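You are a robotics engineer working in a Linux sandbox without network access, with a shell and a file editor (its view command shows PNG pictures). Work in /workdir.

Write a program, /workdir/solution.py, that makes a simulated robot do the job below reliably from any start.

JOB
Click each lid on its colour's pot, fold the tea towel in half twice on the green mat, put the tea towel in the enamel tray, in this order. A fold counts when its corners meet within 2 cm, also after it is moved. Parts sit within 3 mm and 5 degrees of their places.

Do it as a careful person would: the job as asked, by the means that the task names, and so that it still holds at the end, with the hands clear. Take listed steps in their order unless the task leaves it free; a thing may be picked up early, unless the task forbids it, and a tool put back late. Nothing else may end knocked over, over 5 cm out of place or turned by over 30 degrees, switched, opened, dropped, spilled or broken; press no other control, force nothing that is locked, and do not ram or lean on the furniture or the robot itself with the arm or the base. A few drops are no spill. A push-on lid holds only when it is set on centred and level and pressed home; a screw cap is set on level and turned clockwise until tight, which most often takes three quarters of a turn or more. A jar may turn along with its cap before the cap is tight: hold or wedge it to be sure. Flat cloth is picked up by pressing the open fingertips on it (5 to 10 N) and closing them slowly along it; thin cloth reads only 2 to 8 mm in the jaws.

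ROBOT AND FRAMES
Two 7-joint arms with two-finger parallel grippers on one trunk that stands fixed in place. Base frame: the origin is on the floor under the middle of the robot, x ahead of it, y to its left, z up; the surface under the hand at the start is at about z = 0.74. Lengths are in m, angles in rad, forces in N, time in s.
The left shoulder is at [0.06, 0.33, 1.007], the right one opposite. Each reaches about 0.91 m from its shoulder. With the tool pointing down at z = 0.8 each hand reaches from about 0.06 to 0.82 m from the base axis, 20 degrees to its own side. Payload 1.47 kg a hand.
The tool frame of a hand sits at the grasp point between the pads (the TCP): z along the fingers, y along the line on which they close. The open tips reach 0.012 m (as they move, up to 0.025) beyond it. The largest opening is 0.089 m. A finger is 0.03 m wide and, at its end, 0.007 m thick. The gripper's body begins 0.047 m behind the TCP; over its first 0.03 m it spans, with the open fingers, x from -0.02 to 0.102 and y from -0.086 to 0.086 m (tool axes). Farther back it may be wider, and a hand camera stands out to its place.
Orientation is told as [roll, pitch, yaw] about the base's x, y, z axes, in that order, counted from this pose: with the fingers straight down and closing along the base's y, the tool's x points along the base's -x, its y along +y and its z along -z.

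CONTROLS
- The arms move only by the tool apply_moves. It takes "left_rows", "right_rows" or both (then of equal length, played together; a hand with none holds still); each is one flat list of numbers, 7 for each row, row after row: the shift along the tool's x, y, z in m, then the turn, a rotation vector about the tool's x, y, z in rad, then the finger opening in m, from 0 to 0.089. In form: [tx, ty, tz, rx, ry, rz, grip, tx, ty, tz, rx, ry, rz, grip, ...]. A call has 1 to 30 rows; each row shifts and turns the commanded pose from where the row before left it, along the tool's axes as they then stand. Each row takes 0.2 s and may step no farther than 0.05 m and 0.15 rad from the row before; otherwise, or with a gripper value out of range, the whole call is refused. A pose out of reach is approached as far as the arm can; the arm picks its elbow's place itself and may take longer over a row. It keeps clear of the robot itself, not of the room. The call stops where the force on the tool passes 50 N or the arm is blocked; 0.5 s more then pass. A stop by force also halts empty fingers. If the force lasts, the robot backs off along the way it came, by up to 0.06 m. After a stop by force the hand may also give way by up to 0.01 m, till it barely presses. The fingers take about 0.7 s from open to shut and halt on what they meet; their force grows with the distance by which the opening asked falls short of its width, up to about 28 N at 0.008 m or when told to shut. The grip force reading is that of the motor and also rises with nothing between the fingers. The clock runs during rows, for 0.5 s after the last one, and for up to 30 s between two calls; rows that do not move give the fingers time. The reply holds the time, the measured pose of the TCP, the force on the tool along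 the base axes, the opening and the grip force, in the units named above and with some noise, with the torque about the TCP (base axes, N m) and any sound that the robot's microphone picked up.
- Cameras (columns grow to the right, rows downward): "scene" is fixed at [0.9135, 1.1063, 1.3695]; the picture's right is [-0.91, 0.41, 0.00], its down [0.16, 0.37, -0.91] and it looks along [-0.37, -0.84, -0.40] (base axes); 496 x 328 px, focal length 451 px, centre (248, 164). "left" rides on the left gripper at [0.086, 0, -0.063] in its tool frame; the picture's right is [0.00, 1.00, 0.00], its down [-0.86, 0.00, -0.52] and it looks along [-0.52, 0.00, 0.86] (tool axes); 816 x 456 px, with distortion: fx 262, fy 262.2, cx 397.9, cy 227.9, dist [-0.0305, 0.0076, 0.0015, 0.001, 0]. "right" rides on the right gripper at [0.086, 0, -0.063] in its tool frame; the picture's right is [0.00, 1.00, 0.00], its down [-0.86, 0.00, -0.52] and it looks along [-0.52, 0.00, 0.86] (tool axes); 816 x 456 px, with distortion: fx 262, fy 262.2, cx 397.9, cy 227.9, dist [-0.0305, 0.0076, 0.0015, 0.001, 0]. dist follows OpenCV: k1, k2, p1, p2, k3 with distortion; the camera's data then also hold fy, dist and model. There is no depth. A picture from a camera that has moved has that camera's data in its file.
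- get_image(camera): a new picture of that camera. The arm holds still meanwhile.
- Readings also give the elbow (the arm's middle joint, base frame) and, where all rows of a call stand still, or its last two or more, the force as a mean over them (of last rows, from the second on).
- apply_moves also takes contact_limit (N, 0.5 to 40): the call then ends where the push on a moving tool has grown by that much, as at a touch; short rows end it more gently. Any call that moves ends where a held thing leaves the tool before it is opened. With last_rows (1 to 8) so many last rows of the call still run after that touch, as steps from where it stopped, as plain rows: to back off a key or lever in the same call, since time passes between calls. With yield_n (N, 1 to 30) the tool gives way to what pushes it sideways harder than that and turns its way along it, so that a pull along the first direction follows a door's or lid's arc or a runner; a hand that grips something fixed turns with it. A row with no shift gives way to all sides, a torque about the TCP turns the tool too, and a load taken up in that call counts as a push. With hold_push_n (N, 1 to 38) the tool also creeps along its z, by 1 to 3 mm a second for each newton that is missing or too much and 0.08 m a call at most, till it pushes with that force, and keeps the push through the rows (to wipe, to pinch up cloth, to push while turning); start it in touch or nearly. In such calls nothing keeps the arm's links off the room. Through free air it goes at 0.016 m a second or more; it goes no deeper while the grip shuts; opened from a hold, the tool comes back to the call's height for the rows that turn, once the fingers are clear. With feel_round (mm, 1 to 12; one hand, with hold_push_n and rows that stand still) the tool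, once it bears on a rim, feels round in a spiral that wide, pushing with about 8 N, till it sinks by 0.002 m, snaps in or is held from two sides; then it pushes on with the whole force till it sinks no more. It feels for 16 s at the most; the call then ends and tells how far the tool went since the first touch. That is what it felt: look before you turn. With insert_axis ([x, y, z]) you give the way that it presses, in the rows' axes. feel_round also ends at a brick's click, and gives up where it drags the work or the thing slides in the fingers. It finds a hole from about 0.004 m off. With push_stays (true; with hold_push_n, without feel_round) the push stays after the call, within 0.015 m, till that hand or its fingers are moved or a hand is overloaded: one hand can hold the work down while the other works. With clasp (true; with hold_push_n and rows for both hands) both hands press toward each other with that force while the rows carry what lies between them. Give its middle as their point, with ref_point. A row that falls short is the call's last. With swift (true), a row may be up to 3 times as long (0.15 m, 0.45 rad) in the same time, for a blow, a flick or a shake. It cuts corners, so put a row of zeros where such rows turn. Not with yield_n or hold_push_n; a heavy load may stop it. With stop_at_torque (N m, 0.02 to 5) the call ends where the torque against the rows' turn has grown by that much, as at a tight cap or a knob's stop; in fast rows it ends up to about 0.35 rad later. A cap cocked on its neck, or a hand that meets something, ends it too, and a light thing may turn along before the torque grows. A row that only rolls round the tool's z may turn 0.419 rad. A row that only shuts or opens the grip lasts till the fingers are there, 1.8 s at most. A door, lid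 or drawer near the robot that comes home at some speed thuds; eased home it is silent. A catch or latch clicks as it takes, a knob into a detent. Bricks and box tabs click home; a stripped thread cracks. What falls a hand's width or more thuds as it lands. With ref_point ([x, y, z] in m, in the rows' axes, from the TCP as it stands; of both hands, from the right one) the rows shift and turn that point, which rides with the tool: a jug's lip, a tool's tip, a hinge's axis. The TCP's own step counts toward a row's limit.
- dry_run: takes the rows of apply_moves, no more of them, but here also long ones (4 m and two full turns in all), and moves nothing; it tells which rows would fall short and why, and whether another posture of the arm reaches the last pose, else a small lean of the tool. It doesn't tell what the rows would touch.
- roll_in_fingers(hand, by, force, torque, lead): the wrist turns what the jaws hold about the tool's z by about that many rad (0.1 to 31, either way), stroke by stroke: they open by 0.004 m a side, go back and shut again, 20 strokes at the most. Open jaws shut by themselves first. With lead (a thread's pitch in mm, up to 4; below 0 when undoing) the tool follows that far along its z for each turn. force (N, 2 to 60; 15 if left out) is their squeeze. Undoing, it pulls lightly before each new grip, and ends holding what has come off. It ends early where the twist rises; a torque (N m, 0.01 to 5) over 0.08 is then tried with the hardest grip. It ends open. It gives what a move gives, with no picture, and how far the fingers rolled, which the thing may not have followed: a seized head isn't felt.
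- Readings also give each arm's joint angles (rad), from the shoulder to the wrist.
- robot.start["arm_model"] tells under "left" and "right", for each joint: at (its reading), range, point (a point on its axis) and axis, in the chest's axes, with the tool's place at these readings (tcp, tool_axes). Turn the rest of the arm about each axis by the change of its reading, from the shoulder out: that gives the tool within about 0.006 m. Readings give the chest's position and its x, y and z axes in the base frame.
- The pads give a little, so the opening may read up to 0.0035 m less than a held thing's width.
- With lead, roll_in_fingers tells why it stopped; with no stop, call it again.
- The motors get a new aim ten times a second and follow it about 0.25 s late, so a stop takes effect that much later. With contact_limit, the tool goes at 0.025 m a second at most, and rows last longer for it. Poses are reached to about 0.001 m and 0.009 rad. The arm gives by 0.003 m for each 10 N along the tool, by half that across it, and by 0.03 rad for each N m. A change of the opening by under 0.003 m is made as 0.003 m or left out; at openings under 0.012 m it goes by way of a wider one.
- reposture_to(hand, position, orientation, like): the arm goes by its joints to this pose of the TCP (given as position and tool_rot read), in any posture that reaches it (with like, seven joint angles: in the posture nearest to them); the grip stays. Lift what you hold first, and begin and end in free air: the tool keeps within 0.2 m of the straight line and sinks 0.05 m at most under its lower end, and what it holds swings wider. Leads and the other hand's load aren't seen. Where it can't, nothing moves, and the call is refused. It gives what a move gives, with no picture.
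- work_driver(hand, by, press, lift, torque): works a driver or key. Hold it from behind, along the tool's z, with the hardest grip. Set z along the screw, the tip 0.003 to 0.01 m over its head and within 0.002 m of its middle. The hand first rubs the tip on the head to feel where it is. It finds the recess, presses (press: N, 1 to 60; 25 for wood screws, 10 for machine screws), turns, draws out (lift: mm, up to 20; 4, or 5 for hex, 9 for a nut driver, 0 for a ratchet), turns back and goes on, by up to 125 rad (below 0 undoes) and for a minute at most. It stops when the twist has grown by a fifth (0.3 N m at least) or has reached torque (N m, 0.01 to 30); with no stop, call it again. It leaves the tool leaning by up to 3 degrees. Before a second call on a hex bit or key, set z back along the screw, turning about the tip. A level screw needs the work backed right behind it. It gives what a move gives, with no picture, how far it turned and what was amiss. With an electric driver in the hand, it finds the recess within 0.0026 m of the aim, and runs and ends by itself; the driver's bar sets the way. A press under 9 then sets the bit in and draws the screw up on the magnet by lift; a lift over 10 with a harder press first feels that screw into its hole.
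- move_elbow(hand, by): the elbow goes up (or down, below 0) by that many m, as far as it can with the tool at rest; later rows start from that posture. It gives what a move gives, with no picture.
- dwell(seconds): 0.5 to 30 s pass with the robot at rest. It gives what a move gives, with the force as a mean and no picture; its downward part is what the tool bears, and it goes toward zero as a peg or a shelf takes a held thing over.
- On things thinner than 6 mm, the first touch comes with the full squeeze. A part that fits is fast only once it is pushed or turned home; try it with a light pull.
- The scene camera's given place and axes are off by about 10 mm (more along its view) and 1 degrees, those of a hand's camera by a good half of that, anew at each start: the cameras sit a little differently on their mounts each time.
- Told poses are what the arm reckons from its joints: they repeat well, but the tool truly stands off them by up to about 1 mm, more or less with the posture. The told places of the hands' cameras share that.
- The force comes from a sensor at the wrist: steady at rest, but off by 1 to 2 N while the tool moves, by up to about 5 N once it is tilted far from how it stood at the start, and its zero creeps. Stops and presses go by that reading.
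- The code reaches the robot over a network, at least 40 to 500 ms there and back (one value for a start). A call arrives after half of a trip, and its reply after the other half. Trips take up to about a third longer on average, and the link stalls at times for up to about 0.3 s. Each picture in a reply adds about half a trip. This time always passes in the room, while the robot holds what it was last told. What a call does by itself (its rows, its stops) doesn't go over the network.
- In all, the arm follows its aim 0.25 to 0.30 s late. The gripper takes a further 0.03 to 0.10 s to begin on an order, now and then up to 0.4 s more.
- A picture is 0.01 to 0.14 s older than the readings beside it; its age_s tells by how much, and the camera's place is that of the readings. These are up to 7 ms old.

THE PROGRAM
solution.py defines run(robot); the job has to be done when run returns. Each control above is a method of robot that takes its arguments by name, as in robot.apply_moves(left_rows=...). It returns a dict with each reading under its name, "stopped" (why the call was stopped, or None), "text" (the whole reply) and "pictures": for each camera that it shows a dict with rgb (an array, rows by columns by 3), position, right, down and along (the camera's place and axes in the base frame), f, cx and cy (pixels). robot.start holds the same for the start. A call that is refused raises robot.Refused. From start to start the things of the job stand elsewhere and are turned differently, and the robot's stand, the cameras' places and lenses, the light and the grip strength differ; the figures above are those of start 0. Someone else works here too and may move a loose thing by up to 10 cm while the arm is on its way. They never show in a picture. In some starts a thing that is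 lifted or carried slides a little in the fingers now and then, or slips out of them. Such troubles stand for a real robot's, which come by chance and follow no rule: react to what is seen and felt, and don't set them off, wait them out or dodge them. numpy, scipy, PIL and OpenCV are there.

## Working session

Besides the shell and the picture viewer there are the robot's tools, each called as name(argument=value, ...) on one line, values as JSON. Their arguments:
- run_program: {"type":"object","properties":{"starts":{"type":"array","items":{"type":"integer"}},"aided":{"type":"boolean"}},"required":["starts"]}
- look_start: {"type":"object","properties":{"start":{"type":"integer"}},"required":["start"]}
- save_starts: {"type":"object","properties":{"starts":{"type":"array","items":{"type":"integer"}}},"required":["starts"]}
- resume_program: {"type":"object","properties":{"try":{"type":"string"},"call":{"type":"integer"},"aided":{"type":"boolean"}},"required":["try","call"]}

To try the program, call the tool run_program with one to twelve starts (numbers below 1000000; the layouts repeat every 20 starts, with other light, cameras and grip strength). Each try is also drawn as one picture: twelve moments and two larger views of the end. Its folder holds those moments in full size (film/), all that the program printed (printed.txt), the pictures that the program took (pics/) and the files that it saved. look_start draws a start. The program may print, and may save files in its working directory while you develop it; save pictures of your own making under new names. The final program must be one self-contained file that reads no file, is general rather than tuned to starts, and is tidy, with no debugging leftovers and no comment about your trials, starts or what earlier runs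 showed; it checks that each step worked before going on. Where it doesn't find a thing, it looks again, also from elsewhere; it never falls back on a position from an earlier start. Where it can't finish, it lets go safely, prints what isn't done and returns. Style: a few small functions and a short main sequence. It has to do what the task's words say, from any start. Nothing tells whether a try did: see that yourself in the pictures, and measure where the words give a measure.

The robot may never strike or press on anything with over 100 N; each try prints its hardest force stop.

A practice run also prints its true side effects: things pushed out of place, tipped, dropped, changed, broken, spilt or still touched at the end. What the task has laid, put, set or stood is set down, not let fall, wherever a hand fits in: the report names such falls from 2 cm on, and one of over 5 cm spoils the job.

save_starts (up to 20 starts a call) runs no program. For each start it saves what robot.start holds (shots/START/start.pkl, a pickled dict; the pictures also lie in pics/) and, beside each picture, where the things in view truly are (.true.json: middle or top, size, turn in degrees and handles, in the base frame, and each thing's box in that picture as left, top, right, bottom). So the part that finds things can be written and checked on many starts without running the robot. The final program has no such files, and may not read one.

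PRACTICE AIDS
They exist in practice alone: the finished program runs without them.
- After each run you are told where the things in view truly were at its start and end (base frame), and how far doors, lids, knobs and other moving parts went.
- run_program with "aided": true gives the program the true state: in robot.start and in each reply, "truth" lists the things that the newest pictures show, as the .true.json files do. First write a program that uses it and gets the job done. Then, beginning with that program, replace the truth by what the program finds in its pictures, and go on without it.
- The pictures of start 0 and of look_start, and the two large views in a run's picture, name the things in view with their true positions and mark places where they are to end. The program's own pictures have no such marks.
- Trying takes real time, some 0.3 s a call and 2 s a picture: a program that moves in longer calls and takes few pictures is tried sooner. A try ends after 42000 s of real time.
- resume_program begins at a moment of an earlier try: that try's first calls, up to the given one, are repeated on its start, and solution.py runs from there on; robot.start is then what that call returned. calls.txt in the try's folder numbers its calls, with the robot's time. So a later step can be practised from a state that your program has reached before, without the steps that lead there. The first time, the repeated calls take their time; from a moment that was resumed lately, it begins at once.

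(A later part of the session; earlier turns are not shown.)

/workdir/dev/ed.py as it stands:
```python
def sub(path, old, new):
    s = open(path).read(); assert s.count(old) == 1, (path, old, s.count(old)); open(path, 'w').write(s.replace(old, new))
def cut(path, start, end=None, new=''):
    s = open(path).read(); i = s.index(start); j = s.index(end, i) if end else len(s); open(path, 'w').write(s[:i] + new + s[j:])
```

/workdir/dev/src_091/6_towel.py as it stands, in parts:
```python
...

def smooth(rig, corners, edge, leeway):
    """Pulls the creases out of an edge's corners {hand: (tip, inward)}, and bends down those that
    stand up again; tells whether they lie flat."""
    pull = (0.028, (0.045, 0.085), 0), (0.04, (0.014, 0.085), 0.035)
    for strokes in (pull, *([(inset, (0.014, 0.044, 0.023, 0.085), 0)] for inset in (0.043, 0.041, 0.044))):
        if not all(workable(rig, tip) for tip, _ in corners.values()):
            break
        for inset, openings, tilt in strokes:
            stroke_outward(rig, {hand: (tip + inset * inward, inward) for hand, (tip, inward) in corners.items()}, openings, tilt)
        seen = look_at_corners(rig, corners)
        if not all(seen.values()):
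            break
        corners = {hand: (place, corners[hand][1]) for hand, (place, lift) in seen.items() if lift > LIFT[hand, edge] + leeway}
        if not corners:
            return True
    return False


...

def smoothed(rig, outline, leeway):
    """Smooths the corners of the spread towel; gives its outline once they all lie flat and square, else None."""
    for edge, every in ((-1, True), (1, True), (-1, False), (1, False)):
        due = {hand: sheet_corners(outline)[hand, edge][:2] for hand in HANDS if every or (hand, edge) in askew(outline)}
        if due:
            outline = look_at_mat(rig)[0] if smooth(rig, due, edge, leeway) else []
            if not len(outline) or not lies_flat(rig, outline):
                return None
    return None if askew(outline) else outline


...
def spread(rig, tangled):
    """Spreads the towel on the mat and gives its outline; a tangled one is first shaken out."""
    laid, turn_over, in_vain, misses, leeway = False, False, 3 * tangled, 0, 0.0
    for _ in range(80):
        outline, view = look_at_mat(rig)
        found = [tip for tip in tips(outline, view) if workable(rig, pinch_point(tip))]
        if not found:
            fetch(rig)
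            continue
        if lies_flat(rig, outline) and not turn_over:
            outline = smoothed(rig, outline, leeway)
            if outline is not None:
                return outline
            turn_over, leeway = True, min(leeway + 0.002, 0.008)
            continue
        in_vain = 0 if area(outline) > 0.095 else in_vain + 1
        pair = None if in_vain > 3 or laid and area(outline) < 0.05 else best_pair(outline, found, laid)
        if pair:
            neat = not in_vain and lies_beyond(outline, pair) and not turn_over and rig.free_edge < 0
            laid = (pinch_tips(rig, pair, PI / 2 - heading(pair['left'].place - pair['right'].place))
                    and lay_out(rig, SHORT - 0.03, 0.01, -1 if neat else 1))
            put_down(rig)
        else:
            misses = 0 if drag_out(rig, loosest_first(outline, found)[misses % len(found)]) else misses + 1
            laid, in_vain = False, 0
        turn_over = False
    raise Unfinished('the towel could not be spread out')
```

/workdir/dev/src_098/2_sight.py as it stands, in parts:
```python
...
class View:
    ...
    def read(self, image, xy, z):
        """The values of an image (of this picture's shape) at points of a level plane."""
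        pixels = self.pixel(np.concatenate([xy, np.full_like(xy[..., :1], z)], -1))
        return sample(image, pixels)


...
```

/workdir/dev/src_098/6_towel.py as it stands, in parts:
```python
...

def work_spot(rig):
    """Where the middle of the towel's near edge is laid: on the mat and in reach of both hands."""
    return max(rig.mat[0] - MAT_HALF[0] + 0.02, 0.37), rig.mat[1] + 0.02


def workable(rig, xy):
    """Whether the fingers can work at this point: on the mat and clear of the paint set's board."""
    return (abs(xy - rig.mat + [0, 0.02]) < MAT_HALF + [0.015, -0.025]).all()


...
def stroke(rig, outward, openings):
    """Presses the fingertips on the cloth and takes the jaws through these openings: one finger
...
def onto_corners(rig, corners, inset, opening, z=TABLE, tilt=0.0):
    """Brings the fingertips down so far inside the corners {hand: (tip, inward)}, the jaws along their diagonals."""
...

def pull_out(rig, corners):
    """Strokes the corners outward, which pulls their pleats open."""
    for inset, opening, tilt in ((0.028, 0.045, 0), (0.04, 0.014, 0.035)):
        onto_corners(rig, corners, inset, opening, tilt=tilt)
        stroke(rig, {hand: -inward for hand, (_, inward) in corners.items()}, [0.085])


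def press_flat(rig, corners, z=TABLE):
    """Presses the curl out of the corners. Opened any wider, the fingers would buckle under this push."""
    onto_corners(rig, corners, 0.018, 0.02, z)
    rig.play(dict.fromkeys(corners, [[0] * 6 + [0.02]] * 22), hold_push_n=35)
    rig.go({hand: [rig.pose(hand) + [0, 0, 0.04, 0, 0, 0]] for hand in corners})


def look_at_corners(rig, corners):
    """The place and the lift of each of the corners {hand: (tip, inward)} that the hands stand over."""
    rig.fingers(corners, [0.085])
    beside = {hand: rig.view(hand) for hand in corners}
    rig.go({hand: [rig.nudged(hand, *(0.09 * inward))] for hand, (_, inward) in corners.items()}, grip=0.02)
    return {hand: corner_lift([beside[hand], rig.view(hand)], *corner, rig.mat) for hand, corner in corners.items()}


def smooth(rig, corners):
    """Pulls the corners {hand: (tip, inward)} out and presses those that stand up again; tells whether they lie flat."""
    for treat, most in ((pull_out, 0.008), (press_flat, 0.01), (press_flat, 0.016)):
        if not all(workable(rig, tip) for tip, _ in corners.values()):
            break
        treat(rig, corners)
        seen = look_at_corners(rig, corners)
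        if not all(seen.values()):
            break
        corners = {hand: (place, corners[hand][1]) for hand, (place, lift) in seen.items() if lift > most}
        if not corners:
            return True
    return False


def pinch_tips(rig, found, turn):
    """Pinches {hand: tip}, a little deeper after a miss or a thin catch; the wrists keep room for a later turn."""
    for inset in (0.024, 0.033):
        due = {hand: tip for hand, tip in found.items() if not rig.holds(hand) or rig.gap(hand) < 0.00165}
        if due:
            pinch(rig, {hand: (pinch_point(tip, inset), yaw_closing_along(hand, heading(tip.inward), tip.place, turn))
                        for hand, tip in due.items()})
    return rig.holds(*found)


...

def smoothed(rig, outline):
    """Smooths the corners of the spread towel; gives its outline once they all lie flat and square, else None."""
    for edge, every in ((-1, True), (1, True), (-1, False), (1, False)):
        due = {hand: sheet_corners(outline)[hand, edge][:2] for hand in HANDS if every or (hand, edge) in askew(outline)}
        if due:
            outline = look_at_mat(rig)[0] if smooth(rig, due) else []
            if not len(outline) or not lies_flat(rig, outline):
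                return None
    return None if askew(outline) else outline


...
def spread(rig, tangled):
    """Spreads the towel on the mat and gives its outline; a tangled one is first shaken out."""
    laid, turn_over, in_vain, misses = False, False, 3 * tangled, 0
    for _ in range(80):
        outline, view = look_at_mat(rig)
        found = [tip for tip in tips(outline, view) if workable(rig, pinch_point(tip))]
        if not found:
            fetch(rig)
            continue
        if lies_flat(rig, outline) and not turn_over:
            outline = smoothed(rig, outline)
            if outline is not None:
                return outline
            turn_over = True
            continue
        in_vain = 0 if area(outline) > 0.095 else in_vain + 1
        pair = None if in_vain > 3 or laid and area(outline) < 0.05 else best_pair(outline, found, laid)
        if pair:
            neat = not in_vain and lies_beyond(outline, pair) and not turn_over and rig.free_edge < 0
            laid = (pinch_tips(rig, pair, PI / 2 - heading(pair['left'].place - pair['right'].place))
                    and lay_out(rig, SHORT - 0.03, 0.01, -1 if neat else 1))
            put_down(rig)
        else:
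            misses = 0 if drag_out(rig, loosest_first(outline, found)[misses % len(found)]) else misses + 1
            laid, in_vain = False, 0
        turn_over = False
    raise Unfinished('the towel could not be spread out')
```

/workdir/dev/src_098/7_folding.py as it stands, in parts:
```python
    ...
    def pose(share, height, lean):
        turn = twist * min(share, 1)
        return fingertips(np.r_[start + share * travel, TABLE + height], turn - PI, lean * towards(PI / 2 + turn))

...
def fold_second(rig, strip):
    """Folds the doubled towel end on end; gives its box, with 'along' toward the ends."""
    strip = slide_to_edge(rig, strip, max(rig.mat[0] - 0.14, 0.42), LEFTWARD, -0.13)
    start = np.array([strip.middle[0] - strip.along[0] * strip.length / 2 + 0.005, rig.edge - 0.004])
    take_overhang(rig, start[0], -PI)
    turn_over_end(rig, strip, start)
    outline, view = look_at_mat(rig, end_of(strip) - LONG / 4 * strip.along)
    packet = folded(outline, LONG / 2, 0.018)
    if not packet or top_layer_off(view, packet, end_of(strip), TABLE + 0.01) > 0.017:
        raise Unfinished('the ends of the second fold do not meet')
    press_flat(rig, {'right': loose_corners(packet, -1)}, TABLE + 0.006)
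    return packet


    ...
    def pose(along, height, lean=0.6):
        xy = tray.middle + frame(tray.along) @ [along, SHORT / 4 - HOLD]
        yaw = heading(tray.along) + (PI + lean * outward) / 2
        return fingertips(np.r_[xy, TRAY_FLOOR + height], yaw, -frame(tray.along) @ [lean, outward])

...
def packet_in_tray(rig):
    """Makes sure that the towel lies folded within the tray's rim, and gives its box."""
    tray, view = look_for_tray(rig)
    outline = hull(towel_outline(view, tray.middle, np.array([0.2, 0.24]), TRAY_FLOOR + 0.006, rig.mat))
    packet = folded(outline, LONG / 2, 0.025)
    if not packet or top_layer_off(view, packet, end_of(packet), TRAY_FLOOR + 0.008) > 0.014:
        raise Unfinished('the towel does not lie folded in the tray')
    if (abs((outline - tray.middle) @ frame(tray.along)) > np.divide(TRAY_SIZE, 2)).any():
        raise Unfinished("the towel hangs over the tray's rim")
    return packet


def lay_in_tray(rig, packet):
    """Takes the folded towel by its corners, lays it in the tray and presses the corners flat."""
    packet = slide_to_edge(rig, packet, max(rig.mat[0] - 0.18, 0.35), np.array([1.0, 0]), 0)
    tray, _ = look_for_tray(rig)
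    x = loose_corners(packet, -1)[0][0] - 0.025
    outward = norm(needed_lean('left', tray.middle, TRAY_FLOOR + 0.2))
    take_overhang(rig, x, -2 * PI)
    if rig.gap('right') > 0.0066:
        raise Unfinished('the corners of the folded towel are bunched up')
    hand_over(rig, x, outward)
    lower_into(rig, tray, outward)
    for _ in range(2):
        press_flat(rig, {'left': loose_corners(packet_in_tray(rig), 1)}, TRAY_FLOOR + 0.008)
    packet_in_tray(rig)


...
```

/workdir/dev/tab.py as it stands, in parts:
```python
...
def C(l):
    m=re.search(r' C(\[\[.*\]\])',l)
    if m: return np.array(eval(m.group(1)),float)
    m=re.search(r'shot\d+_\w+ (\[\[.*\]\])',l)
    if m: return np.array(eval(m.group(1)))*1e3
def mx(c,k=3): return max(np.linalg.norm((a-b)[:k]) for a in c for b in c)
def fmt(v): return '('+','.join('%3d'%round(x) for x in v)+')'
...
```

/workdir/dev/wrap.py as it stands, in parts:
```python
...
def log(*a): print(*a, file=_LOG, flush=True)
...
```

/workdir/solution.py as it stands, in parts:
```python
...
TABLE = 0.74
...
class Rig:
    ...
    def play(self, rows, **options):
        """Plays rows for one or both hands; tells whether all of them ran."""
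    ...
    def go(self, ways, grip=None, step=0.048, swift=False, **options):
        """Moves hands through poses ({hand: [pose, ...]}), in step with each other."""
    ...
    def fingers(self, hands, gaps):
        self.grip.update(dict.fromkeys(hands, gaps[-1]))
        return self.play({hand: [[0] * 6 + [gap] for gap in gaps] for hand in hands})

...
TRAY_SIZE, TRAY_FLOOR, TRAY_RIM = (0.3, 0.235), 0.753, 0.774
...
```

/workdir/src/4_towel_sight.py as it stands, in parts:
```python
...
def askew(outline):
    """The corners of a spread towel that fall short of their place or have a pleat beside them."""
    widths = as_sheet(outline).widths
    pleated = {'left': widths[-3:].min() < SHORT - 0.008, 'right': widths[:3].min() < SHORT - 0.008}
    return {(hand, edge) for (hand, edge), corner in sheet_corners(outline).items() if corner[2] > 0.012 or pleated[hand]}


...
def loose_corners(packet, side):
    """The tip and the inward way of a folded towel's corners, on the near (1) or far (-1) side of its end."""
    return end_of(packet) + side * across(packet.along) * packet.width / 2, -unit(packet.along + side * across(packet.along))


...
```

```bash
cd /workdir; cat > /tmp/f1.py <<'EOF'
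import sys,re,numpy as np
exec(open('/workdir/dev/tab.py').read().split('for d in sys')[0])
for d in sys.argv[1:]:
    last=None; s=None; k=0
    for l in open(d+'/log.txt'):
        c=C(l)
        m=re.match(r'  #(\d+) t=(\S+)',l)
        if m: k=(int(m.group(1)),int(float(m.group(2))))
        if c is not None: last=c
        if last is None: continue
        if l.startswith('> fold_first'):
            r=last-last.mean(0); o=[int(np.argmax(r[:,:2]@w)) for w in((-1,1),(1,1),(1,-1),(-1,-1))]; s='%s_%s z %s'%(d[-12:-9],d[-3:],fmt(last[o,2]-740))
        elif s and l.startswith('< fold_first'):
            c=last[o]; s+=' F1 FL-NL'+fmt(c[1]-c[0])+' FR-NR'+fmt(c[2]-c[3])
        elif s and l.startswith('> turn_over_end'):
            c=last[o]; s+=' taken%s '%(k,)+fmt(c[2]-c[3])
        elif s and l.startswith('< turn_over_end'):
            c=last[o]; s+=' F2 '+''.join(fmt(v-c[1]) for v in c[[0,2,3]])+' %2d'%round(mx(c)); print(s); s=None
EOF
python3 /tmp/f1.py runs/08[7-9]_* runs/091_* runs/098_*
```

```text
087_200 z (  1,  4,  1,  1) F1 FL-NL(  3,  5,  1) FR-NR(  6,  9, -1) taken(127, 296) (  6,  6, -2) F2 ( -2, -5, -2)( -1, -8,  6)( -7,  1,  3) 11
087_201 z (  3,  4,  1,  1) F1 FL-NL(  3, -2,  5) FR-NR(  4,  1, -2) taken(100, 226) (  3,  1, -1) F2 ( -3,  2, -4)( -4, -5,  7)( -8, -3,  6) 13
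087_202 z (  1, 10,  6,  1) F1 FL-NL(  4, -4,  8) FR-NR(  4, -1,  8) taken(152, 371) (  5,  0, 12) F2 ( -6,  0, -6)(  0,  2,  2)( -7, -6,  4) 12
087_203 z (  2,  1,  4,  1) F1 FL-NL( -1,  0,  2) FR-NR(  4, 11,  6) taken(129, 314) (  3,  9,  0) F2 (  1,  0, -2)( -2, -2,  3)( -7,  5, 12) 17
087_205 z (  1,  3,  1,  1) F1 FL-NL(  2, -5,  7) FR-NR(  2,  2,  1) taken(97, 209) (  2,  1,  1) F2 ( -3,  4, -6)(  2,  1,  5)(  0,  1,  7) 14
087_206 z (  1,  6,  1,  1) F1 FL-NL(  2,  0,  6) FR-NR(  2,  5,  0) taken(97, 224) (  2,  3, -1) F2 ( -2,  0, -5)( -3, -6,  4)( -5, -2,  6) 12
087_207 z (  1, 10,  1,  3) F1 FL-NL(  5, -9,  5) FR-NR(  6, -4,  4) taken(199, 460) (  9, -6,  9) F2 ( -5,  9,  0)(  3,  6,  6)( -6, -6,  6) 16
087_207 z (  1,  1,  1,  1) F1 FL-NL( 18,  5, 11) FR-NR(  1,  5,  4) taken(350, 811) (  2,  4,  5) F2 (-17, -7, -9)(  0, -7, -2)(  0, -7,  0) 20
087_209 z (  1, 13,  2,  1) F1 FL-NL(  1,-11, 12) FR-NR(  1, -5,  5) taken(119, 291) (  1, -5,  7) F2 ( -3,  6, -3)( -2,  1,  1)( -3, -9,  3) 16
087_211 z (  1,  5,  6,  1) F1 FL-NL(  2, -5,  4) FR-NR(  3,  0,  7) taken(241, 523) (  4,  3,  8) F2 ( -2,  4, -1)( -2,  2,  1)(-10,  0,  6) 12
087_211 z ( 14,  1,  1,  8) F1 FL-NL(  7,  3,  4) FR-NR(  1,  6,  1) taken(379, 860) (  2,  3,  1) F2 ( -5,  0, -3)(-14, -7,  7)(-18, -4, 32) 38
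087_214 z (  3,  1,  1,  1) F1 FL-NL(  3,  0,  2) FR-NR(  5,  5,  3) taken(189, 469) (  4,  2,  0) F2 ( -3,  1, -1)( -6,  4,  8)(-10,  4, 11) 15
087_217 z (  6,  9,  7,  5) F1 FL-NL(  0, -8, 13) FR-NR(  2, -2, 14) taken(150, 374) (  6,  1, 16) F2 ( -1,  7, -5)(  2, -1,  4)( -3,-11, 13) 26
087_217 z (  2,  5,  5,  1) F1 FL-NL(  1, -9,  5) FR-NR(  1, -4,  2) taken(358, 916) (  6, -2, 17) F2 ( -1,  8, -4)( -4,  4,  8)( -6, -3,  9) 18
088_224 z (  1, 12,  1,  1) F1 FL-NL( -3, -8,  7) FR-NR(  1,  2,  1) taken(103, 210) (  0, -2,  2) F2 (  2,  7, -6)(  1, 15,  1)(  2, 13,  2) 15
088_228 z (  1, 13,  1,  1) F1 FL-NL(  1, -9, 13) FR-NR(  2, -1,  1) taken(134, 290) (  1, -1,  1) F2 ( -2,  5, -5)(  1,  4, 11)( -2, -4,  9) 17
088_229 z (  3,  1,  5,  2) F1 FL-NL(  3,-10,  2) FR-NR( -1, -4,  9) taken(109, 199) (  0, -2, 11) F2 ( -2, 10, -1)( -5, 10,  1)( -6,  3,  7) 11
088_230 z (  1,  1,  2,  1) F1 FL-NL(  1, -8,  3) FR-NR(  2,  3,  0) taken(110, 227) (  2,  1,  2) F2 (  0,  6, -5)(  2,  3,  5)(  0,  3,  7) 12
088_231 z (  1,  6,  1,  1) F1 FL-NL(  9,  0,  3) FR-NR(  2,  1,  1) taken(113, 265) (  1,  0,  2) F2 ( -7,  2, -2)( -3,  5,  5)( -6,  4,  6)  9
088_232 z (  1,  7,  1,  1) F1 FL-NL(  4, -3,  0) FR-NR( -1,  2,  1) taken(162, 335) (  0,  2,  3) F2 ( -5,  3,  0)( -5, -1,  3)( -4, -3,  3)  7
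088_233 z (  3,  6,  4,  1) F1 FL-NL(  2, -5,  7) FR-NR( 11, -7, 11) taken(119, 275) ( 12, -4, 12) F2 ( -2,  6, -7)( -1,  7,  0)(-11, -8,  4) 20
088_234 z (  6,  2,  1,  1) F1 FL-NL(  4, -4, 10) FR-NR(  2,  2,  0) taken(148, 318) (  2,  1,  0) F2 ( -1,  5, -6)( -3,  5,  6)( -5,  6,  7) 14
088_235 z (  2,  7,  6,  1) F1 FL-NL( -4, -2,  9) FR-NR(  4,  8,  3) taken(147, 281) (  3,  4, -2) F2 (  1,  1, -5)(  2,  2,  2)( -1,  6,  1)  8
088_236 z (  2,  1,  1,  4) F1 FL-NL(  2, -4,  2) FR-NR(  7, -1,  0) taken(544, 1127) (  7, -1, -2) F2 ( -2,  2, -4)(  2, -7, 14)( -5,-11, 10) 21
088_238 z (  1,  6,  5,  1) F1 FL-NL(  4, -3,  6) FR-NR(  3, -2,  7) taken(103, 228) (  4,  0, 10) F2 ( -4,  3,  0)(  0,  3,  7)( -5, -2,  9) 10
088_238 z (  1,  1, 10,  1) F1 FL-NL(  7,  3,  1) FR-NR(  4,  8,  9) taken(311, 745) (  5,  8,  7) F2 ( -7, -2, -4)(-30,-15,  1)(-14,  2, 11) 34
088_239 z (  1,  2,  1,  1) F1 FL-NL(  2, -1,  8) FR-NR(  5,  3, -1) taken(103, 205) (  3,  1, -2) F2 ( -1,  1, -6)( -3,  3,  8)( -8,  5,  7) 15
089_244 z (  1, 10,  1,  1) F1 FL-NL( -1,  0, 15) FR-NR(  2,  8,  1) taken(762, 1712) (  1,  5,  0) F2 (  0, -1,-11)(-13,-12, -5)( -5,  6, -2) 20
089_244 z (  4,  2,  1,  1) F1 FL-NL(  3, -6,  7) FR-NR(  7, -3,  0) taken(1162, 2765) (  7, -4,  0) F2 ( -3,  4, -5)(  3,  4,  9)( -6, -1,  8) 15
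089_245 z (  1,  3,  1,  1) F1 FL-NL(  5,  2,  5) FR-NR(  3,  5,  0) taken(547, 1066) (  2,  4, -2) F2 ( -5, -1, -2)( -7, -4,  2)(-12,  4, 24) 27
089_247 z (  1, 10,  1,  3) F1 FL-NL(  7, -2,  8) FR-NR(  4, -1,  7) taken(326, 579) (  5,  2,  9) F2 ( -8,  0, -2)( -4,  4,  0)( -8, -1,  5)  9
089_249 z (  5,  1,  6,  5) F1 FL-NL(  4, -5, -1) FR-NR(  8,  0, 12) taken(405, 751) ( 10,  3, 15) F2 ( -7,  4,  0)(  0,  2,  4)( -7, -2, 16) 18
089_250 z (  1,  6,  6,  1) F1 FL-NL(  4,  4,  7) FR-NR(  4,  7,  6) taken(269, 536) (  4,  5,  1) F2 ( -5, -3, -4)(  1,  2,  1)( -3,  4,  6) 12
089_252 z (  4,  6,  8,  1) F1 FL-NL(  4,  0,  6) FR-NR(  2,  7,  6) taken(280, 585) (  2,  4,  2) F2 ( -3,  0, -5)(  2, -5, -1)( -1, -3,  3)  9
089_254 z (  6,  1,  1,  5) F1 FL-NL(  4,  4,  3) FR-NR(  0, 10,  2) taken(523, 1140) ( -1, 10,  1) F2 ( -3, -2, -1)( -5,  3, 12)( -7,  7, 19) 22
089_254 z ( 15,  1,  5,  4) F1 FL-NL( 20, 18,  0) FR-NR(  0,  6,  7) taken(1080, 2368) (  0,  5,  4) F2 (-20,-17,  0)( -8, -3,  5)( -7,  4, 25) 35
089_255 z (  1,  7,  3,  3) F1 FL-NL(  2,  2,  9) FR-NR(  5,  3,  4) taken(225, 422) (  6,  1,  0) F2 ( -2, -3, -7)( -2,  1,  1)( -7,  3,  8) 17
089_258 z (  1,  6,  1,  2) F1 FL-NL( -2, -8,  0) FR-NR(  2, -2,  1) taken(343, 611) (  1, -2,  1) F2 (  1,  7,  0)( -3, 12,  6)(-16, -6, 31) 38
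091_260 z ( 11,  1,  1,  1) F1 FL-NL(  7, -1,  6) FR-NR(  7,  2, -2) taken(326, 635) (  5, -1, -2) F2 ( -5,  1, -1)( -8, -5,  4)(-18, -2,  7) 19
091_261 z (  2,  3,  5,  1) F1 FL-NL(  4, -1,  8) FR-NR(  5,  6,  6) taken(241, 399) (  5,  3, -1) F2 ( -3,  2, -6)( -1, -1,  2)( -7,  2,  6) 13
091_262 z (  1,  1,  4,  6) F1 FL-NL(  8,  2, -2) FR-NR(  5,  0, 12) taken(236, 415) (  7,  4, 12) F2 ( -7, -2,  0)(  1,  4,  1)( -4,  2,  9) 10
091_263 z (  3,  1,  1,  1) F1 FL-NL(  1, -3,  5) FR-NR(  4, -1,  2) taken(237, 423) (  5, -1,  8) F2 ( -2,  3, -2)(  2,  2,  3)( -2, -2,  5)  9
091_266 z (  1,  7,  5,  6) F1 FL-NL(  5, -4,  5) FR-NR(  1, -1, 16) taken(233, 433) (  7,  4, 25) F2 ( -5,  2,  0)( -3,  5,  1)( -6, -1, 13) 14
091_268 z (  7,  1,  1, 13) F1 FL-NL(  5, -4,  0) FR-NR(  6, -4,  2) taken(734, 1473) ( 15,-11, 12) F2 ( -5,  4,  0)(  1,  4,  9)(-12, -8, 21) 25
091_271 z (  1,  3,  1,  1) F1 FL-NL(  2, -1,  6) FR-NR(  6,  3, -1) taken(279, 492) (  5,  1, -2) F2 ( -2,  1, -5)( -2,  0,  7)( -6,  3,  6) 12
091_273 z (  1,  1,  6,  2) F1 FL-NL(  3, -9,  2) FR-NR(  2, -1, 10) taken(316, 633) (  5,  3, 10) F2 ( -4,  8, -3)( -3,  2,  6)( -6, -3,  8) 16
091_274 z (  1,  6,  8,  1) F1 FL-NL(  3,  1,  6) FR-NR(  0,  8, 10) taken(418, 792) (  3,  6, -2) F2 ( -1, -1, -7)(-45,-27, -5)( -5,  8, -1) 53
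091_274 z (  1,  1,  5,  1) F1 FL-NL(  3,  4,  2) FR-NR( -1,  5,  3) taken(819, 1648) ( -1,  3,  0) F2 ( -3, -2, -4)( -8,  1,  1)( -6,  3,  5) 11
091_274 z (  2,  3,  4,  1) F1 FL-NL(  4,  2,  1) FR-NR(  1,  4,  1) taken(1193, 2511) (  3,  7, 26) F2 ( -4, -1, -1)(-17,  4,  1)(-16, 15, 11) 25
091_276 z (  4,  2,  1,  3) F1 FL-NL(  6,  0,  8) FR-NR(  3,  4, -1) taken(228, 407) (  2,  3, -2) F2 ( -4,  1, -1)( -2,  1,  8)( -5,  3, 13) 14
091_277 z (  7,  6,  1,  1) F1 FL-NL(  4,  0,  6) FR-NR(  1,  2,  1) taken(227, 347) (  1,  1,  1) F2 ( -4,  0, -4)( -5, -5,  5)( -7, -6,  7) 13
091_279 z (  1,  6,  1,  1) F1 FL-NL(  2,  1,  2) FR-NR(  2,  5,  0) taken(227, 397) (  2,  3, -1) F2 ( -2, -1, -2)( -3, -2,  2)( -5,  0,  3)  6
098_245 z (  1,  6,  4,  1) F1 FL-NL(  1, -1,  8) FR-NR(  5,  4, -1) taken(113, 221) (  2,  1, -2) F2 ( -1,  0, -9)( -3,  1,  1)( -6,  3,  2) 12
098_253 z (  1,  8,  1,  1) F1 FL-NL( -2, -2,  8) FR-NR(  1,  4,  1) taken(107, 211) ( 21,-23, 31) F2 (  0,  1, -3)(  2,  9,  3)(  5,  7,  9) 14
098_259 z (  1, 10,  3,  1) F1 FL-NL(  0, -8, 12) FR-NR(  3,  7,  4) taken(116, 260) (  3,  3,  2) F2 ( -2,  4, -6)(  0,  1,  7)( -3,  1,  9) 15
098_260 z (  1,  4, 17,  1) F1 FL-NL( 19, 17, 10) FR-NR( -6, 15, 17) taken(480, 974) ( -2, 18,  9) F2 (-18,-17, -6)(-19,-20, -3)( -4, -1, 12) 28
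098_268 z (  1,  1,  1,  1) F1 FL-NL(  2, -5,  0) FR-NR( 12, -9,  1) taken(140, 318) ( 10, -8,  3) F2 ( -5,  3,  0)( -2,  4,  8)(-16,-11,  5) 21
098_268 z (  4,  1, 18,  1) F1 FL-NL(  6,  8,  1) FR-NR( -5, 18, 18) taken(479, 1035) ( -2, 20, 11) F2 ( -7, -2, -1)(-19,-12,  4)( -6,  5, 18) 26
098_274 z (  1,  9,  6,  1) F1 FL-NL(  1, -8,  8) FR-NR( 19,-12, 11) taken(178, 355) ( 18, -8, 15) F2 ( -1,  7, -3)(  0,  1,  3)(-23,-11,  5) 30
```

```bash
cd /workdir; python3 - <<'EOF'
import sys; sys.path.insert(0,'/workdir/dev')
from ed import *
f='src/6_towel.py'
sub(f,'''def work_spot(rig):''','''# How high each corner (hand, edge) may stand before folding: the right ones are turned over and could get tucked in.
LIFT = {('right', -1): 0.008, ('right', 1): 0.008, ('left', -1): 0.01, ('left', 1): 0.012}


def work_spot(rig):''')
cut(f,'def pull_out','def look_at_corners','''def pull_out(rig, corners):
    """Strokes the corners outward, which pulls their pleats open."""
    for inset, opening, tilt in ((0.028, 0.045, 0), (0.04, 0.014, 0.035)):
        onto_corners(rig, corners, inset, opening, tilt=tilt)
        stroke(rig, {hand: -inward for hand, (_, inward) in corners.items()}, [0.085])


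def bend_down(rig, corners):
    """Pushes up a ridge behind the corners, which bends their tips down, and strokes it out again."""
    onto_corners(rig, corners, 0.043, 0.014)
    stroke(rig, {hand: -inward for hand, (_, inward) in corners.items()}, [0.044, 0.023, 0.085])


def press_flat(rig, hand, corners, z):
    """Presses a folded towel's corners together. Opened any wider, the fingers would buckle under this push."""
    onto_corners(rig, {hand: corners}, 0.018, 0.02, z)
    rig.play({hand: [[0] * 6 + [0.02]] * 22}, hold_push_n=35)
    rig.go({hand: [rig.pose(hand) + [0, 0, 0.04, 0, 0, 0]]})


''')
sub(f,"    rig.fingers(corners, [0.085])\n","")
cut(f,'def smooth(rig','def pinch_tips','''def smooth(rig, corners, edge, leeway):
    """Pulls out an edge's corners {hand: (tip, inward)} and bends down those that stand up again; tells whether they lie flat."""
    for treat in (pull_out, bend_down, bend_down, bend_down):
        if not all(workable(rig, tip) for tip, _ in corners.values()):
            break
        treat(rig, corners)
        seen = look_at_corners(rig, corners)
        if not all(seen.values()):
            break
        corners = {hand: (place, corners[hand][1]) for hand, (place, lift) in seen.items() if lift > LIFT[hand, edge] + leeway}
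        if not corners:
            return True
    return False


''')
sub(f,'def smoothed(rig, outline):','def smoothed(rig, outline, leeway):')
sub(f,'smooth(rig, due)','smooth(rig, due, edge, leeway)')
sub(f,'laid, turn_over, in_vain, misses = False, False, 3 * tangled, 0','laid, turn_over, in_vain, misses, leeway = False, False, 3 * tangled, 0, 0.0')
sub(f,'outline = smoothed(rig, outline)','outline = smoothed(rig, outline, leeway)')
sub(f,'            turn_over = True\n','            turn_over, leeway = True, min(leeway + 0.002, 0.004)\n')
f='src/7_folding.py'
sub(f,"press_flat(rig, {'right': loose_corners(packet, -1)}, TABLE + 0.006)","press_flat(rig, 'right', loose_corners(packet, -1), TABLE + 0.006)")
sub(f,'''    for _ in range(2):
        press_flat(rig, {'left': loose_corners(packet_in_tray(rig), 1)}, TRAY_FLOOR + 0.008)
''','''    press_flat(rig, 'left', loose_corners(packet_in_tray(rig), 1), TRAY_FLOOR + 0.008)
''')
sub(f,"TRAY_FLOOR + 0.008) > 0.014","TRAY_FLOOR + 0.008) > 0.015")
sub('src/4_towel_sight.py','corner[2] > 0.012 or','corner[2] > 0.011 or')
EOF
cat > dev/chk.py <<'EOF'
import ast,builtins
src=open('/workdir/solution.py').read()
t=ast.parse(src); ns={}; exec(src,ns)
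stores={n.id for n in ast.walk(t) if isinstance(n,ast.Name) and not isinstance(n.ctx,ast.Load)}|{a.arg for n in ast.walk(t) if isinstance(n,ast.arguments) for a in n.args+n.kwonlyargs+[x for x in (n.vararg,n.kwarg) if x]}|{n.name for n in ast.walk(t) if isinstance(n,(ast.FunctionDef,ast.ExceptHandler))}
loads={n.id for n in ast.walk(t) if isinstance(n,ast.Name) and isinstance(n.ctx,ast.Load)}
print('undefined',loads-stores-set(ns)-set(dir(builtins)),'unused',set(ns)-loads, 'lines', src.count('\n'), 'longest', max(map(len,src.split('\n'))))
EOF
cat src/[0-8]_*.py > solution.py; python3 dev/chk.py; diff -r dev/src_091 src; grep -n "truth\|open(\|pickle\|print" solution.py
```

```text
undefined set() unused {'__builtins__', '__doc__'} lines 1340 longest 130
diff -r dev/src_091/4_towel_sight.py src/4_towel_sight.py
152c152
<     return {(hand, edge) for (hand, edge), corner in sheet_corners(outline).items() if corner[2] > 0.009 or pleated[hand]}
---
>     return {(hand, edge) for (hand, edge), corner in sheet_corners(outline).items() if corner[2] > 0.011 or pleated[hand]}
183a184,188
> 
> 
> def loose_corners(packet, side):
>     """The tip and the inward way of a folded towel's corners, on the near (1) or far (-1) side of its end."""
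>     return end_of(packet) + side * across(packet.along) * packet.width / 2, -unit(packet.along + side * across(packet.along))
diff -r dev/src_091/6_towel.py src/6_towel.py
3,4c3,4
< # How high each corner may stand before folding: the near right one ends on top, the far left one is covered.
< LIFT = {('right', -1): 0.005, ('left', -1): 0.007, ('right', 1): 0.007, ('left', 1): 0.012}
---
> # How high each corner (hand, edge) may stand before folding: the right ones are turned over and could get tucked in.
> LIFT = {('right', -1): 0.008, ('right', 1): 0.008, ('left', -1): 0.01, ('left', 1): 0.012}
67,68c67,68
< def stroke_outward(rig, spots, openings, tilt=0.0):
<     """Strokes the cloth from {hand: (xy, inward)}; the jaws come down at the first of the openings."""
---
> def onto_corners(rig, corners, inset, opening, z=TABLE, tilt=0.0):
>     """Brings the fingertips down so far inside the corners {hand: (tip, inward)}, the jaws along their diagonals."""
70,71c70,72
<     for hand, (xy, inward) in spots.items():
<         poses[hand] = touching(hand, xy, TABLE + 0.029, yaw_closing_along(hand, heading(inward), xy), -0.035 * inward)
---
>     for hand, (tip, inward) in corners.items():
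>         yaw = yaw_closing_along(hand, heading(inward), tip)
>         poses[hand] = touching(hand, tip + inset * inward, z + 0.029, yaw, -0.035 * inward)
73,74c74,94
<     come_down(rig, poses, openings[0])
<     stroke(rig, {hand: -inward for hand, (_, inward) in spots.items()}, openings[1:])
---
>     come_down(rig, poses, opening)
> 
> 
> def pull_out(rig, corners):
>     """Strokes the corners outward, which pulls their pleats open."""
>     for inset, opening, tilt in ((0.028, 0.045, 0), (0.04, 0.014, 0.035)):
>         onto_corners(rig, corners, inset, opening, tilt=tilt)
>         stroke(rig, {hand: -inward for hand, (_, inward) in corners.items()}, [0.085])
> 
> 
> def bend_down(rig, corners):
>     """Pushes up a ridge behind the corners, which bends their tips down, and strokes it out again."""
>     onto_corners(rig, corners, 0.043, 0.014)
>     stroke(rig, {hand: -inward for hand, (_, inward) in corners.items()}, [0.044, 0.023, 0.085])
> 
> 
> def press_flat(rig, hand, corners, z):
>     """Presses a folded towel's corners together. Opened any wider, the fingers would buckle under this push."""
>     onto_corners(rig, {hand: corners}, 0.018, 0.02, z)
>     rig.play({hand: [[0] * 6 + [0.02]] * 22}, hold_push_n=35)
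>     rig.go({hand: [rig.pose(hand) + [0, 0, 0.04, 0, 0, 0]]})
85,88c105,106
<     """Pulls the creases out of an edge's corners {hand: (tip, inward)}, and bends down those that
<     stand up again; tells whether they lie flat."""
<     pull = (0.028, (0.045, 0.085), 0), (0.04, (0.014, 0.085), 0.035)
<     for strokes in (pull, *([(inset, (0.014, 0.044, 0.023, 0.085), 0)] for inset in (0.043, 0.041, 0.044))):
---
>     """Pulls out an edge's corners {hand: (tip, inward)} and bends down those that stand up again; tells whether they lie flat."""
>     for treat in (pull_out, bend_down, bend_down, bend_down):
91,92c109
<         for inset, openings, tilt in strokes:
<             stroke_outward(rig, {hand: (tip + inset * inward, inward) for hand, (tip, inward) in corners.items()}, openings, tilt)
---
>         treat(rig, corners)
234c251
<             turn_over, leeway = True, min(leeway + 0.002, 0.008)
---
>             turn_over, leeway = True, min(leeway + 0.002, 0.004)
diff -r dev/src_091/7_folding.py src/7_folding.py
125c125
<     if not packet or top_layer_off(view, packet, end_of(strip), TABLE + 0.01) > 0.015:
---
>     if not packet or top_layer_off(view, packet, end_of(strip), TABLE + 0.01) > 0.017:
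126a127
>     press_flat(rig, 'right', loose_corners(packet, -1), TABLE + 0.006)
172a174,185
> def packet_in_tray(rig):
>     """Makes sure that the towel lies folded within the tray's rim, and gives its box."""
>     tray, view = look_for_tray(rig)
>     outline = hull(towel_outline(view, tray.middle, np.array([0.2, 0.24]), TRAY_FLOOR + 0.006, rig.mat))
>     packet = folded(outline, LONG / 2, 0.025)
>     if not packet or top_layer_off(view, packet, end_of(packet), TRAY_FLOOR + 0.008) > 0.015:
>         raise Unfinished('the towel does not lie folded in the tray')
>     if (abs((outline - tray.middle) @ frame(tray.along)) > np.divide(TRAY_SIZE, 2)).any():
>         raise Unfinished("the towel hangs over the tray's rim")
>     return packet
> 
> 
174c187
<     """Takes the folded towel by its corners, lays it in the tray and makes sure that it lies there folded."""
---
>     """Takes the folded towel by its corners, lays it in the tray and presses the corners flat."""
177c190
<     x = (end_of(packet) - across(packet.along) * packet.width / 2)[0] - 0.025
---
>     x = loose_corners(packet, -1)[0][0] - 0.025
184,190c197,198
<     tray, view = look_for_tray(rig)
<     outline = hull(towel_outline(view, tray.middle, np.array([0.2, 0.24]), TRAY_FLOOR + 0.006, rig.mat))
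<     packet = folded(outline, LONG / 2, 0.025)
<     if not packet or top_layer_off(view, packet, end_of(packet), TRAY_FLOOR + 0.008) > 0.013:
<         raise Unfinished('the towel does not lie folded in the tray')
<     if (abs((outline - tray.middle) @ frame(tray.along)) > np.divide(TRAY_SIZE, 2)).any():
<         raise Unfinished("the towel hangs over the tray's rim")
---
>     press_flat(rig, 'left', loose_corners(packet_in_tray(rig), 1), TRAY_FLOOR + 0.008)
>     packet_in_tray(rig)
1340:        print(f'Not done: {"; ".join(to_do)} ({trouble}).')
```

```bash
cd /workdir; rm -rf dev/src_099; cp -r src dev/src_099; cp solution.py dev/solution_099.py; cat > dev/fin.py <<'EOF'
"""paste-free end measure: python3 dev/fin.py '[[x,y,z],...]' ..."""
import sys,numpy as np
for a in sys.argv[1:]:
    tag,_,a=a.rpartition('='); C=np.array(eval(a))*1e3
    print(tag,'max 3D %.1f  2D %.1f'%(max(np.linalg.norm(p-q) for p in C for q in C),max(np.linalg.norm((p-q)[:2]) for p in C for q in C)))
EOF
```

```text
(no output)
```

run_program(starts=[1000,1007,1014,1021], aided=false)

```text
start 1000: the program ran to its end; ended at 538 s after 284 calls; force stops 0; side effects: none; picture: runs/099_start1000/film.png
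truly, at the start (base frame, m): pot lid middle [0.307, 0.209, 0.757], turned -90.0 degrees; pot lid middle [0.296, 0.409, 0.757], turned -54.0 degrees; pot lid middle [0.307, 0.147, 0.757], turned -90.0 degrees; pot lid middle [0.307, 0.27, 0.757], turned -90.0 degrees; pot lid middle [0.307, 0.332, 0.757], turned -90.0 degrees; tea towel middle [0.379, -0.346, 0.761], its own corners [[0.412, -0.306, 0.741], [0.424, -0.482, 0.745], [0.39, -0.353, 0.796], [0.312, -0.227, 0.741]], 25% lying open; green mat top [0.5, -0.22, 0.74], turned 90.0 degrees; enamel tray top [0.55, 0.27, 0.753], turned -90.0 degrees; enamel tray middle [0.55, 0.27, 0.761], turned -90.0 degrees; finger paint board middle [0.475, 0.27, 0.744], turned -90.0 degrees; finger paint set middle [0.385, 0.27, 0.769], turned -90.0 degrees; drying rack middle [0.58, 0.615, 0.754], turned -90.0 degrees
truly, at the end (base frame, m): pot lid middle [0.382, 0.38, 0.788], turned -88.0 degrees; pot lid middle [0.382, 0.324, 0.788], turned 28.0 degrees; pot lid middle [0.383, 0.268, 0.788], turned -89.0 degrees; pot lid middle [0.383, 0.212, 0.788], turned -88.0 degrees; pot lid middle [0.383, 0.156, 0.788], turned -31.0 degrees; tea towel middle [0.55, 0.271, 0.757], its own corners [[0.479, 0.371, 0.755], [0.474, 0.366, 0.755], [0.474, 0.363, 0.754], [0.482, 0.372, 0.76]], 26% lying open; green mat top [0.5, -0.22, 0.74], turned 90.0 degrees; enamel tray top [0.55, 0.27, 0.753], turned -90.0 degrees; finger paint set middle [0.383, 0.268, 0.769], turned -90.0 degrees; finger paint board middle [0.475, 0.27, 0.744], turned -90.0 degrees; enamel tray middle [0.55, 0.27, 0.761], turned -90.0 degrees; drying rack middle [0.58, 0.615, 0.754], turned -90.0 degrees

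start 1007: the program ran to its end; ended at 1144 s after 542 calls; force stops 0; side effects: none; picture: runs/099_start1007/film.png
truly, at the start (base frame, m): pot lid middle [0.457, 0.259, 0.757], turned -90.0 degrees; pot lid middle [0.457, 0.443, 0.757], turned -90.0 degrees; pot lid middle [0.426, 0.163, 0.753], turned -18.0 degrees; pot lid middle [0.457, 0.32, 0.757], turned -90.0 degrees; pot lid middle [0.457, 0.382, 0.757], turned -90.0 degrees; tea towel middle [0.53, -0.377, 0.761], its own corners [[0.554, -0.338, 0.741], [0.603, -0.498, 0.742], [0.552, -0.426, 0.784], [0.441, -0.274, 0.741]], 25% lying open; green mat top [0.65, -0.17, 0.74], turned 90.0 degrees; enamel tray top [0.7, 0.32, 0.753], turned -90.0 degrees; finger paint set middle [0.535, 0.32, 0.769], turned -90.0 degrees; finger paint board middle [0.625, 0.32, 0.744], turned -90.0 degrees; enamel tray middle [0.7, 0.32, 0.761], turned -90.0 degrees
truly, at the end (base frame, m): pot lid middle [0.537, 0.433, 0.788], turned -90.0 degrees; pot lid middle [0.536, 0.377, 0.788], turned -91.0 degrees; pot lid middle [0.535, 0.321, 0.788], turned -26.0 degrees; pot lid middle [0.533, 0.265, 0.788], turned -90.0 degrees; pot lid middle [0.532, 0.209, 0.788], turned -90.0 degrees; tea towel middle [0.699, 0.325, 0.757], its own corners [[0.625, 0.42, 0.758], [0.627, 0.421, 0.765], [0.635, 0.423, 0.765], [0.623, 0.417, 0.758]], 25% lying open; green mat top [0.65, -0.17, 0.74], turned 90.0 degrees; enamel tray top [0.7, 0.32, 0.753], turned -90.0 degrees; finger paint set middle [0.535, 0.321, 0.769], turned -91.0 degrees; finger paint board middle [0.625, 0.32, 0.744], turned -90.0 degrees; enamel tray middle [0.7, 0.32, 0.761], turned -90.0 degrees; drying rack middle [0.73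, 0.665, 0.754], turned -90.0 degrees

start 1014: the program ran to its end; ended at 447 s after 241 calls; force stops 0; side effects: none; picture: runs/099_start1014/film.png
truly, at the start (base frame, m): pot lid middle [0.557, 0.259, 0.757], turned -90.0 degrees; pot lid middle [0.554, 0.477, 0.757], turned 95.0 degrees; pot lid middle [0.557, 0.197, 0.757], turned -90.0 degrees; pot lid middle [0.557, 0.32, 0.757], turned -90.0 degrees; pot lid middle [0.557, 0.382, 0.757], turned -90.0 degrees; tea towel middle [0.632, -0.327, 0.759], its own corners [[0.641, -0.278, 0.741], [0.734, -0.42, 0.744], [0.678, -0.372, 0.801], [0.515, -0.228, 0.741]], 30% lying open; green mat top [0.75, -0.17, 0.74], turned 90.0 degrees; enamel tray top [0.8, 0.32, 0.753], turned -90.0 degrees; finger paint set middle [0.635, 0.32, 0.769], turned -90.0 degrees; finger paint board middle [0.725, 0.32, 0.744], turned -90.0 degrees; enamel tray middle [0.8, 0.32, 0.761], turned -90.0 degrees
truly, at the end (base frame, m): pot lid middle [0.63, 0.431, 0.788], turned -88.0 degrees; pot lid middle [0.631, 0.375, 0.788], turned 96.0 degrees; pot lid middle [0.632, 0.319, 0.788], turned -89.0 degrees; pot lid middle [0.633, 0.263, 0.788], turned -89.0 degrees; pot lid middle [0.634, 0.208, 0.788], turned -32.0 degrees; tea towel middle [0.798, 0.326, 0.757], its own corners [[0.722, 0.422, 0.76], [0.72, 0.416, 0.754], [0.721, 0.422, 0.758], [0.723, 0.417, 0.759]], 25% lying open; green mat top [0.75, -0.17, 0.74], turned 90.0 degrees; enamel tray top [0.801, 0.32, 0.753], turned -90.0 degrees; finger paint set middle [0.632, 0.319, 0.769], turned -89.0 degrees; finger paint board middle [0.725, 0.32, 0.744], turned -90.0 degrees; enamel tray middle [0.801, 0.32, 0.761], turned -90.0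 degrees; drying rack middle [0.83, 0.665, 0.754], turned -90.0 degrees

start 1021: the program ran to its end; ended at 564 s after 286 calls; force stops 0; side effects: none; picture: runs/099_start1021/film.png
truly, at the start (base frame, m): pot lid middle [0.407, 0.209, 0.757], turned -90.0 degrees; pot lid middle [0.39, 0.431, 0.754], turned 35.0 degrees; pot lid middle [0.364, 0.133, 0.754], turned 26.0 degrees; pot lid middle [0.407, 0.27, 0.757], turned -90.0 degrees; pot lid middle [0.407, 0.332, 0.757], turned -90.0 degrees; tea towel middle [0.472, -0.37, 0.763], its own corners [[0.468, -0.334, 0.741], [0.555, -0.488, 0.745], [0.518, -0.41, 0.796], [0.357, -0.278, 0.743]], 25% lying open; green mat top [0.6, -0.22, 0.74], turned 90.0 degrees; enamel tray top [0.65, 0.27, 0.753], turned -90.0 degrees; finger paint set middle [0.485, 0.27, 0.769], turned -90.0 degrees; finger paint board middle [0.575, 0.27, 0.744], turned -90.0 degrees; enamel tray middle [0.65, 0.27, 0.761], turned -90.0 degrees
truly, at the end (base frame, m): pot lid middle [0.491, 0.383, 0.788], turned -91.0 degrees; pot lid middle [0.491, 0.327, 0.788], turned 23.0 degrees; pot lid middle [0.49, 0.271, 0.788], turned 23.0 degrees; pot lid middle [0.49, 0.215, 0.788], turned -91.0 degrees; pot lid middle [0.49, 0.159, 0.788], turned -91.0 degrees; tea towel middle [0.643, 0.272, 0.757], its own corners [[0.572, 0.368, 0.755], [0.576, 0.372, 0.755], [0.577, 0.373, 0.754], [0.575, 0.371, 0.758]], 25% lying open; green mat top [0.6, -0.22, 0.74], turned 90.0 degrees; enamel tray top [0.65, 0.27, 0.753], turned -90.0 degrees; finger paint set middle [0.49, 0.271, 0.769], turned -90.0 degrees; finger paint board middle [0.575, 0.27, 0.744], turned -90.0 degrees; enamel tray middle [0.65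, 0.27, 0.761], turned -90.0 degrees; drying rack middle [0.68, 0.615, 0.754], turned -90.0 degrees
```

```bash
cd /workdir; python3 dev/fin.py '1000=[[0.479, 0.371, 0.755], [0.474, 0.366, 0.755], [0.474, 0.363, 0.754], [0.482, 0.372, 0.76]]' '1007=[[0.625, 0.42, 0.758], [0.627, 0.421, 0.765], [0.635, 0.423, 0.765], [0.623, 0.417, 0.758]]' '1014=[[0.722, 0.422, 0.76], [0.72, 0.416, 0.754], [0.721, 0.422, 0.758], [0.723, 0.417, 0.759]]' '1021=[[0.572, 0.368, 0.755], [0.576, 0.372, 0.755], [0.577, 0.373, 0.754], [0.575, 0.371, 0.758]]'; tail -n 3 runs/099_*/printed.txt; ls runs/099_start1007 runs/099_start1007/pics | head -20; python3 - <<'EOF'
import cv2,numpy as np,glob
ims=[cv2.imread(f)[600:] for f in sorted(glob.glob('/workdir/runs/099_*/film.png'))]
cv2.imwrite('/workdir/dev/v.png',np.vstack(ims))
EOF
```

```text
1000 max 3D 13.5  2D 12.0
1007 max 3D 15.1  2D 13.4
1014 max 3D 8.7  2D 6.3
1021 max 3D 7.1  2D 7.1
==> runs/099_start1000/printed.txt <==

==> runs/099_start1007/printed.txt <==

==> runs/099_start1014/printed.txt <==

==> runs/099_start1021/printed.txt <==
runs/099_start1007:
calls.txt
film
film.png
pics
printed.txt
solution.py

runs/099_start1007/pics:
000_left.json
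000_left.png
000_right.json
000_right.png
000_scene.json
000_scene.png
002_left.json
002_left.png
003_right.json
003_right.png
006_left.json
```

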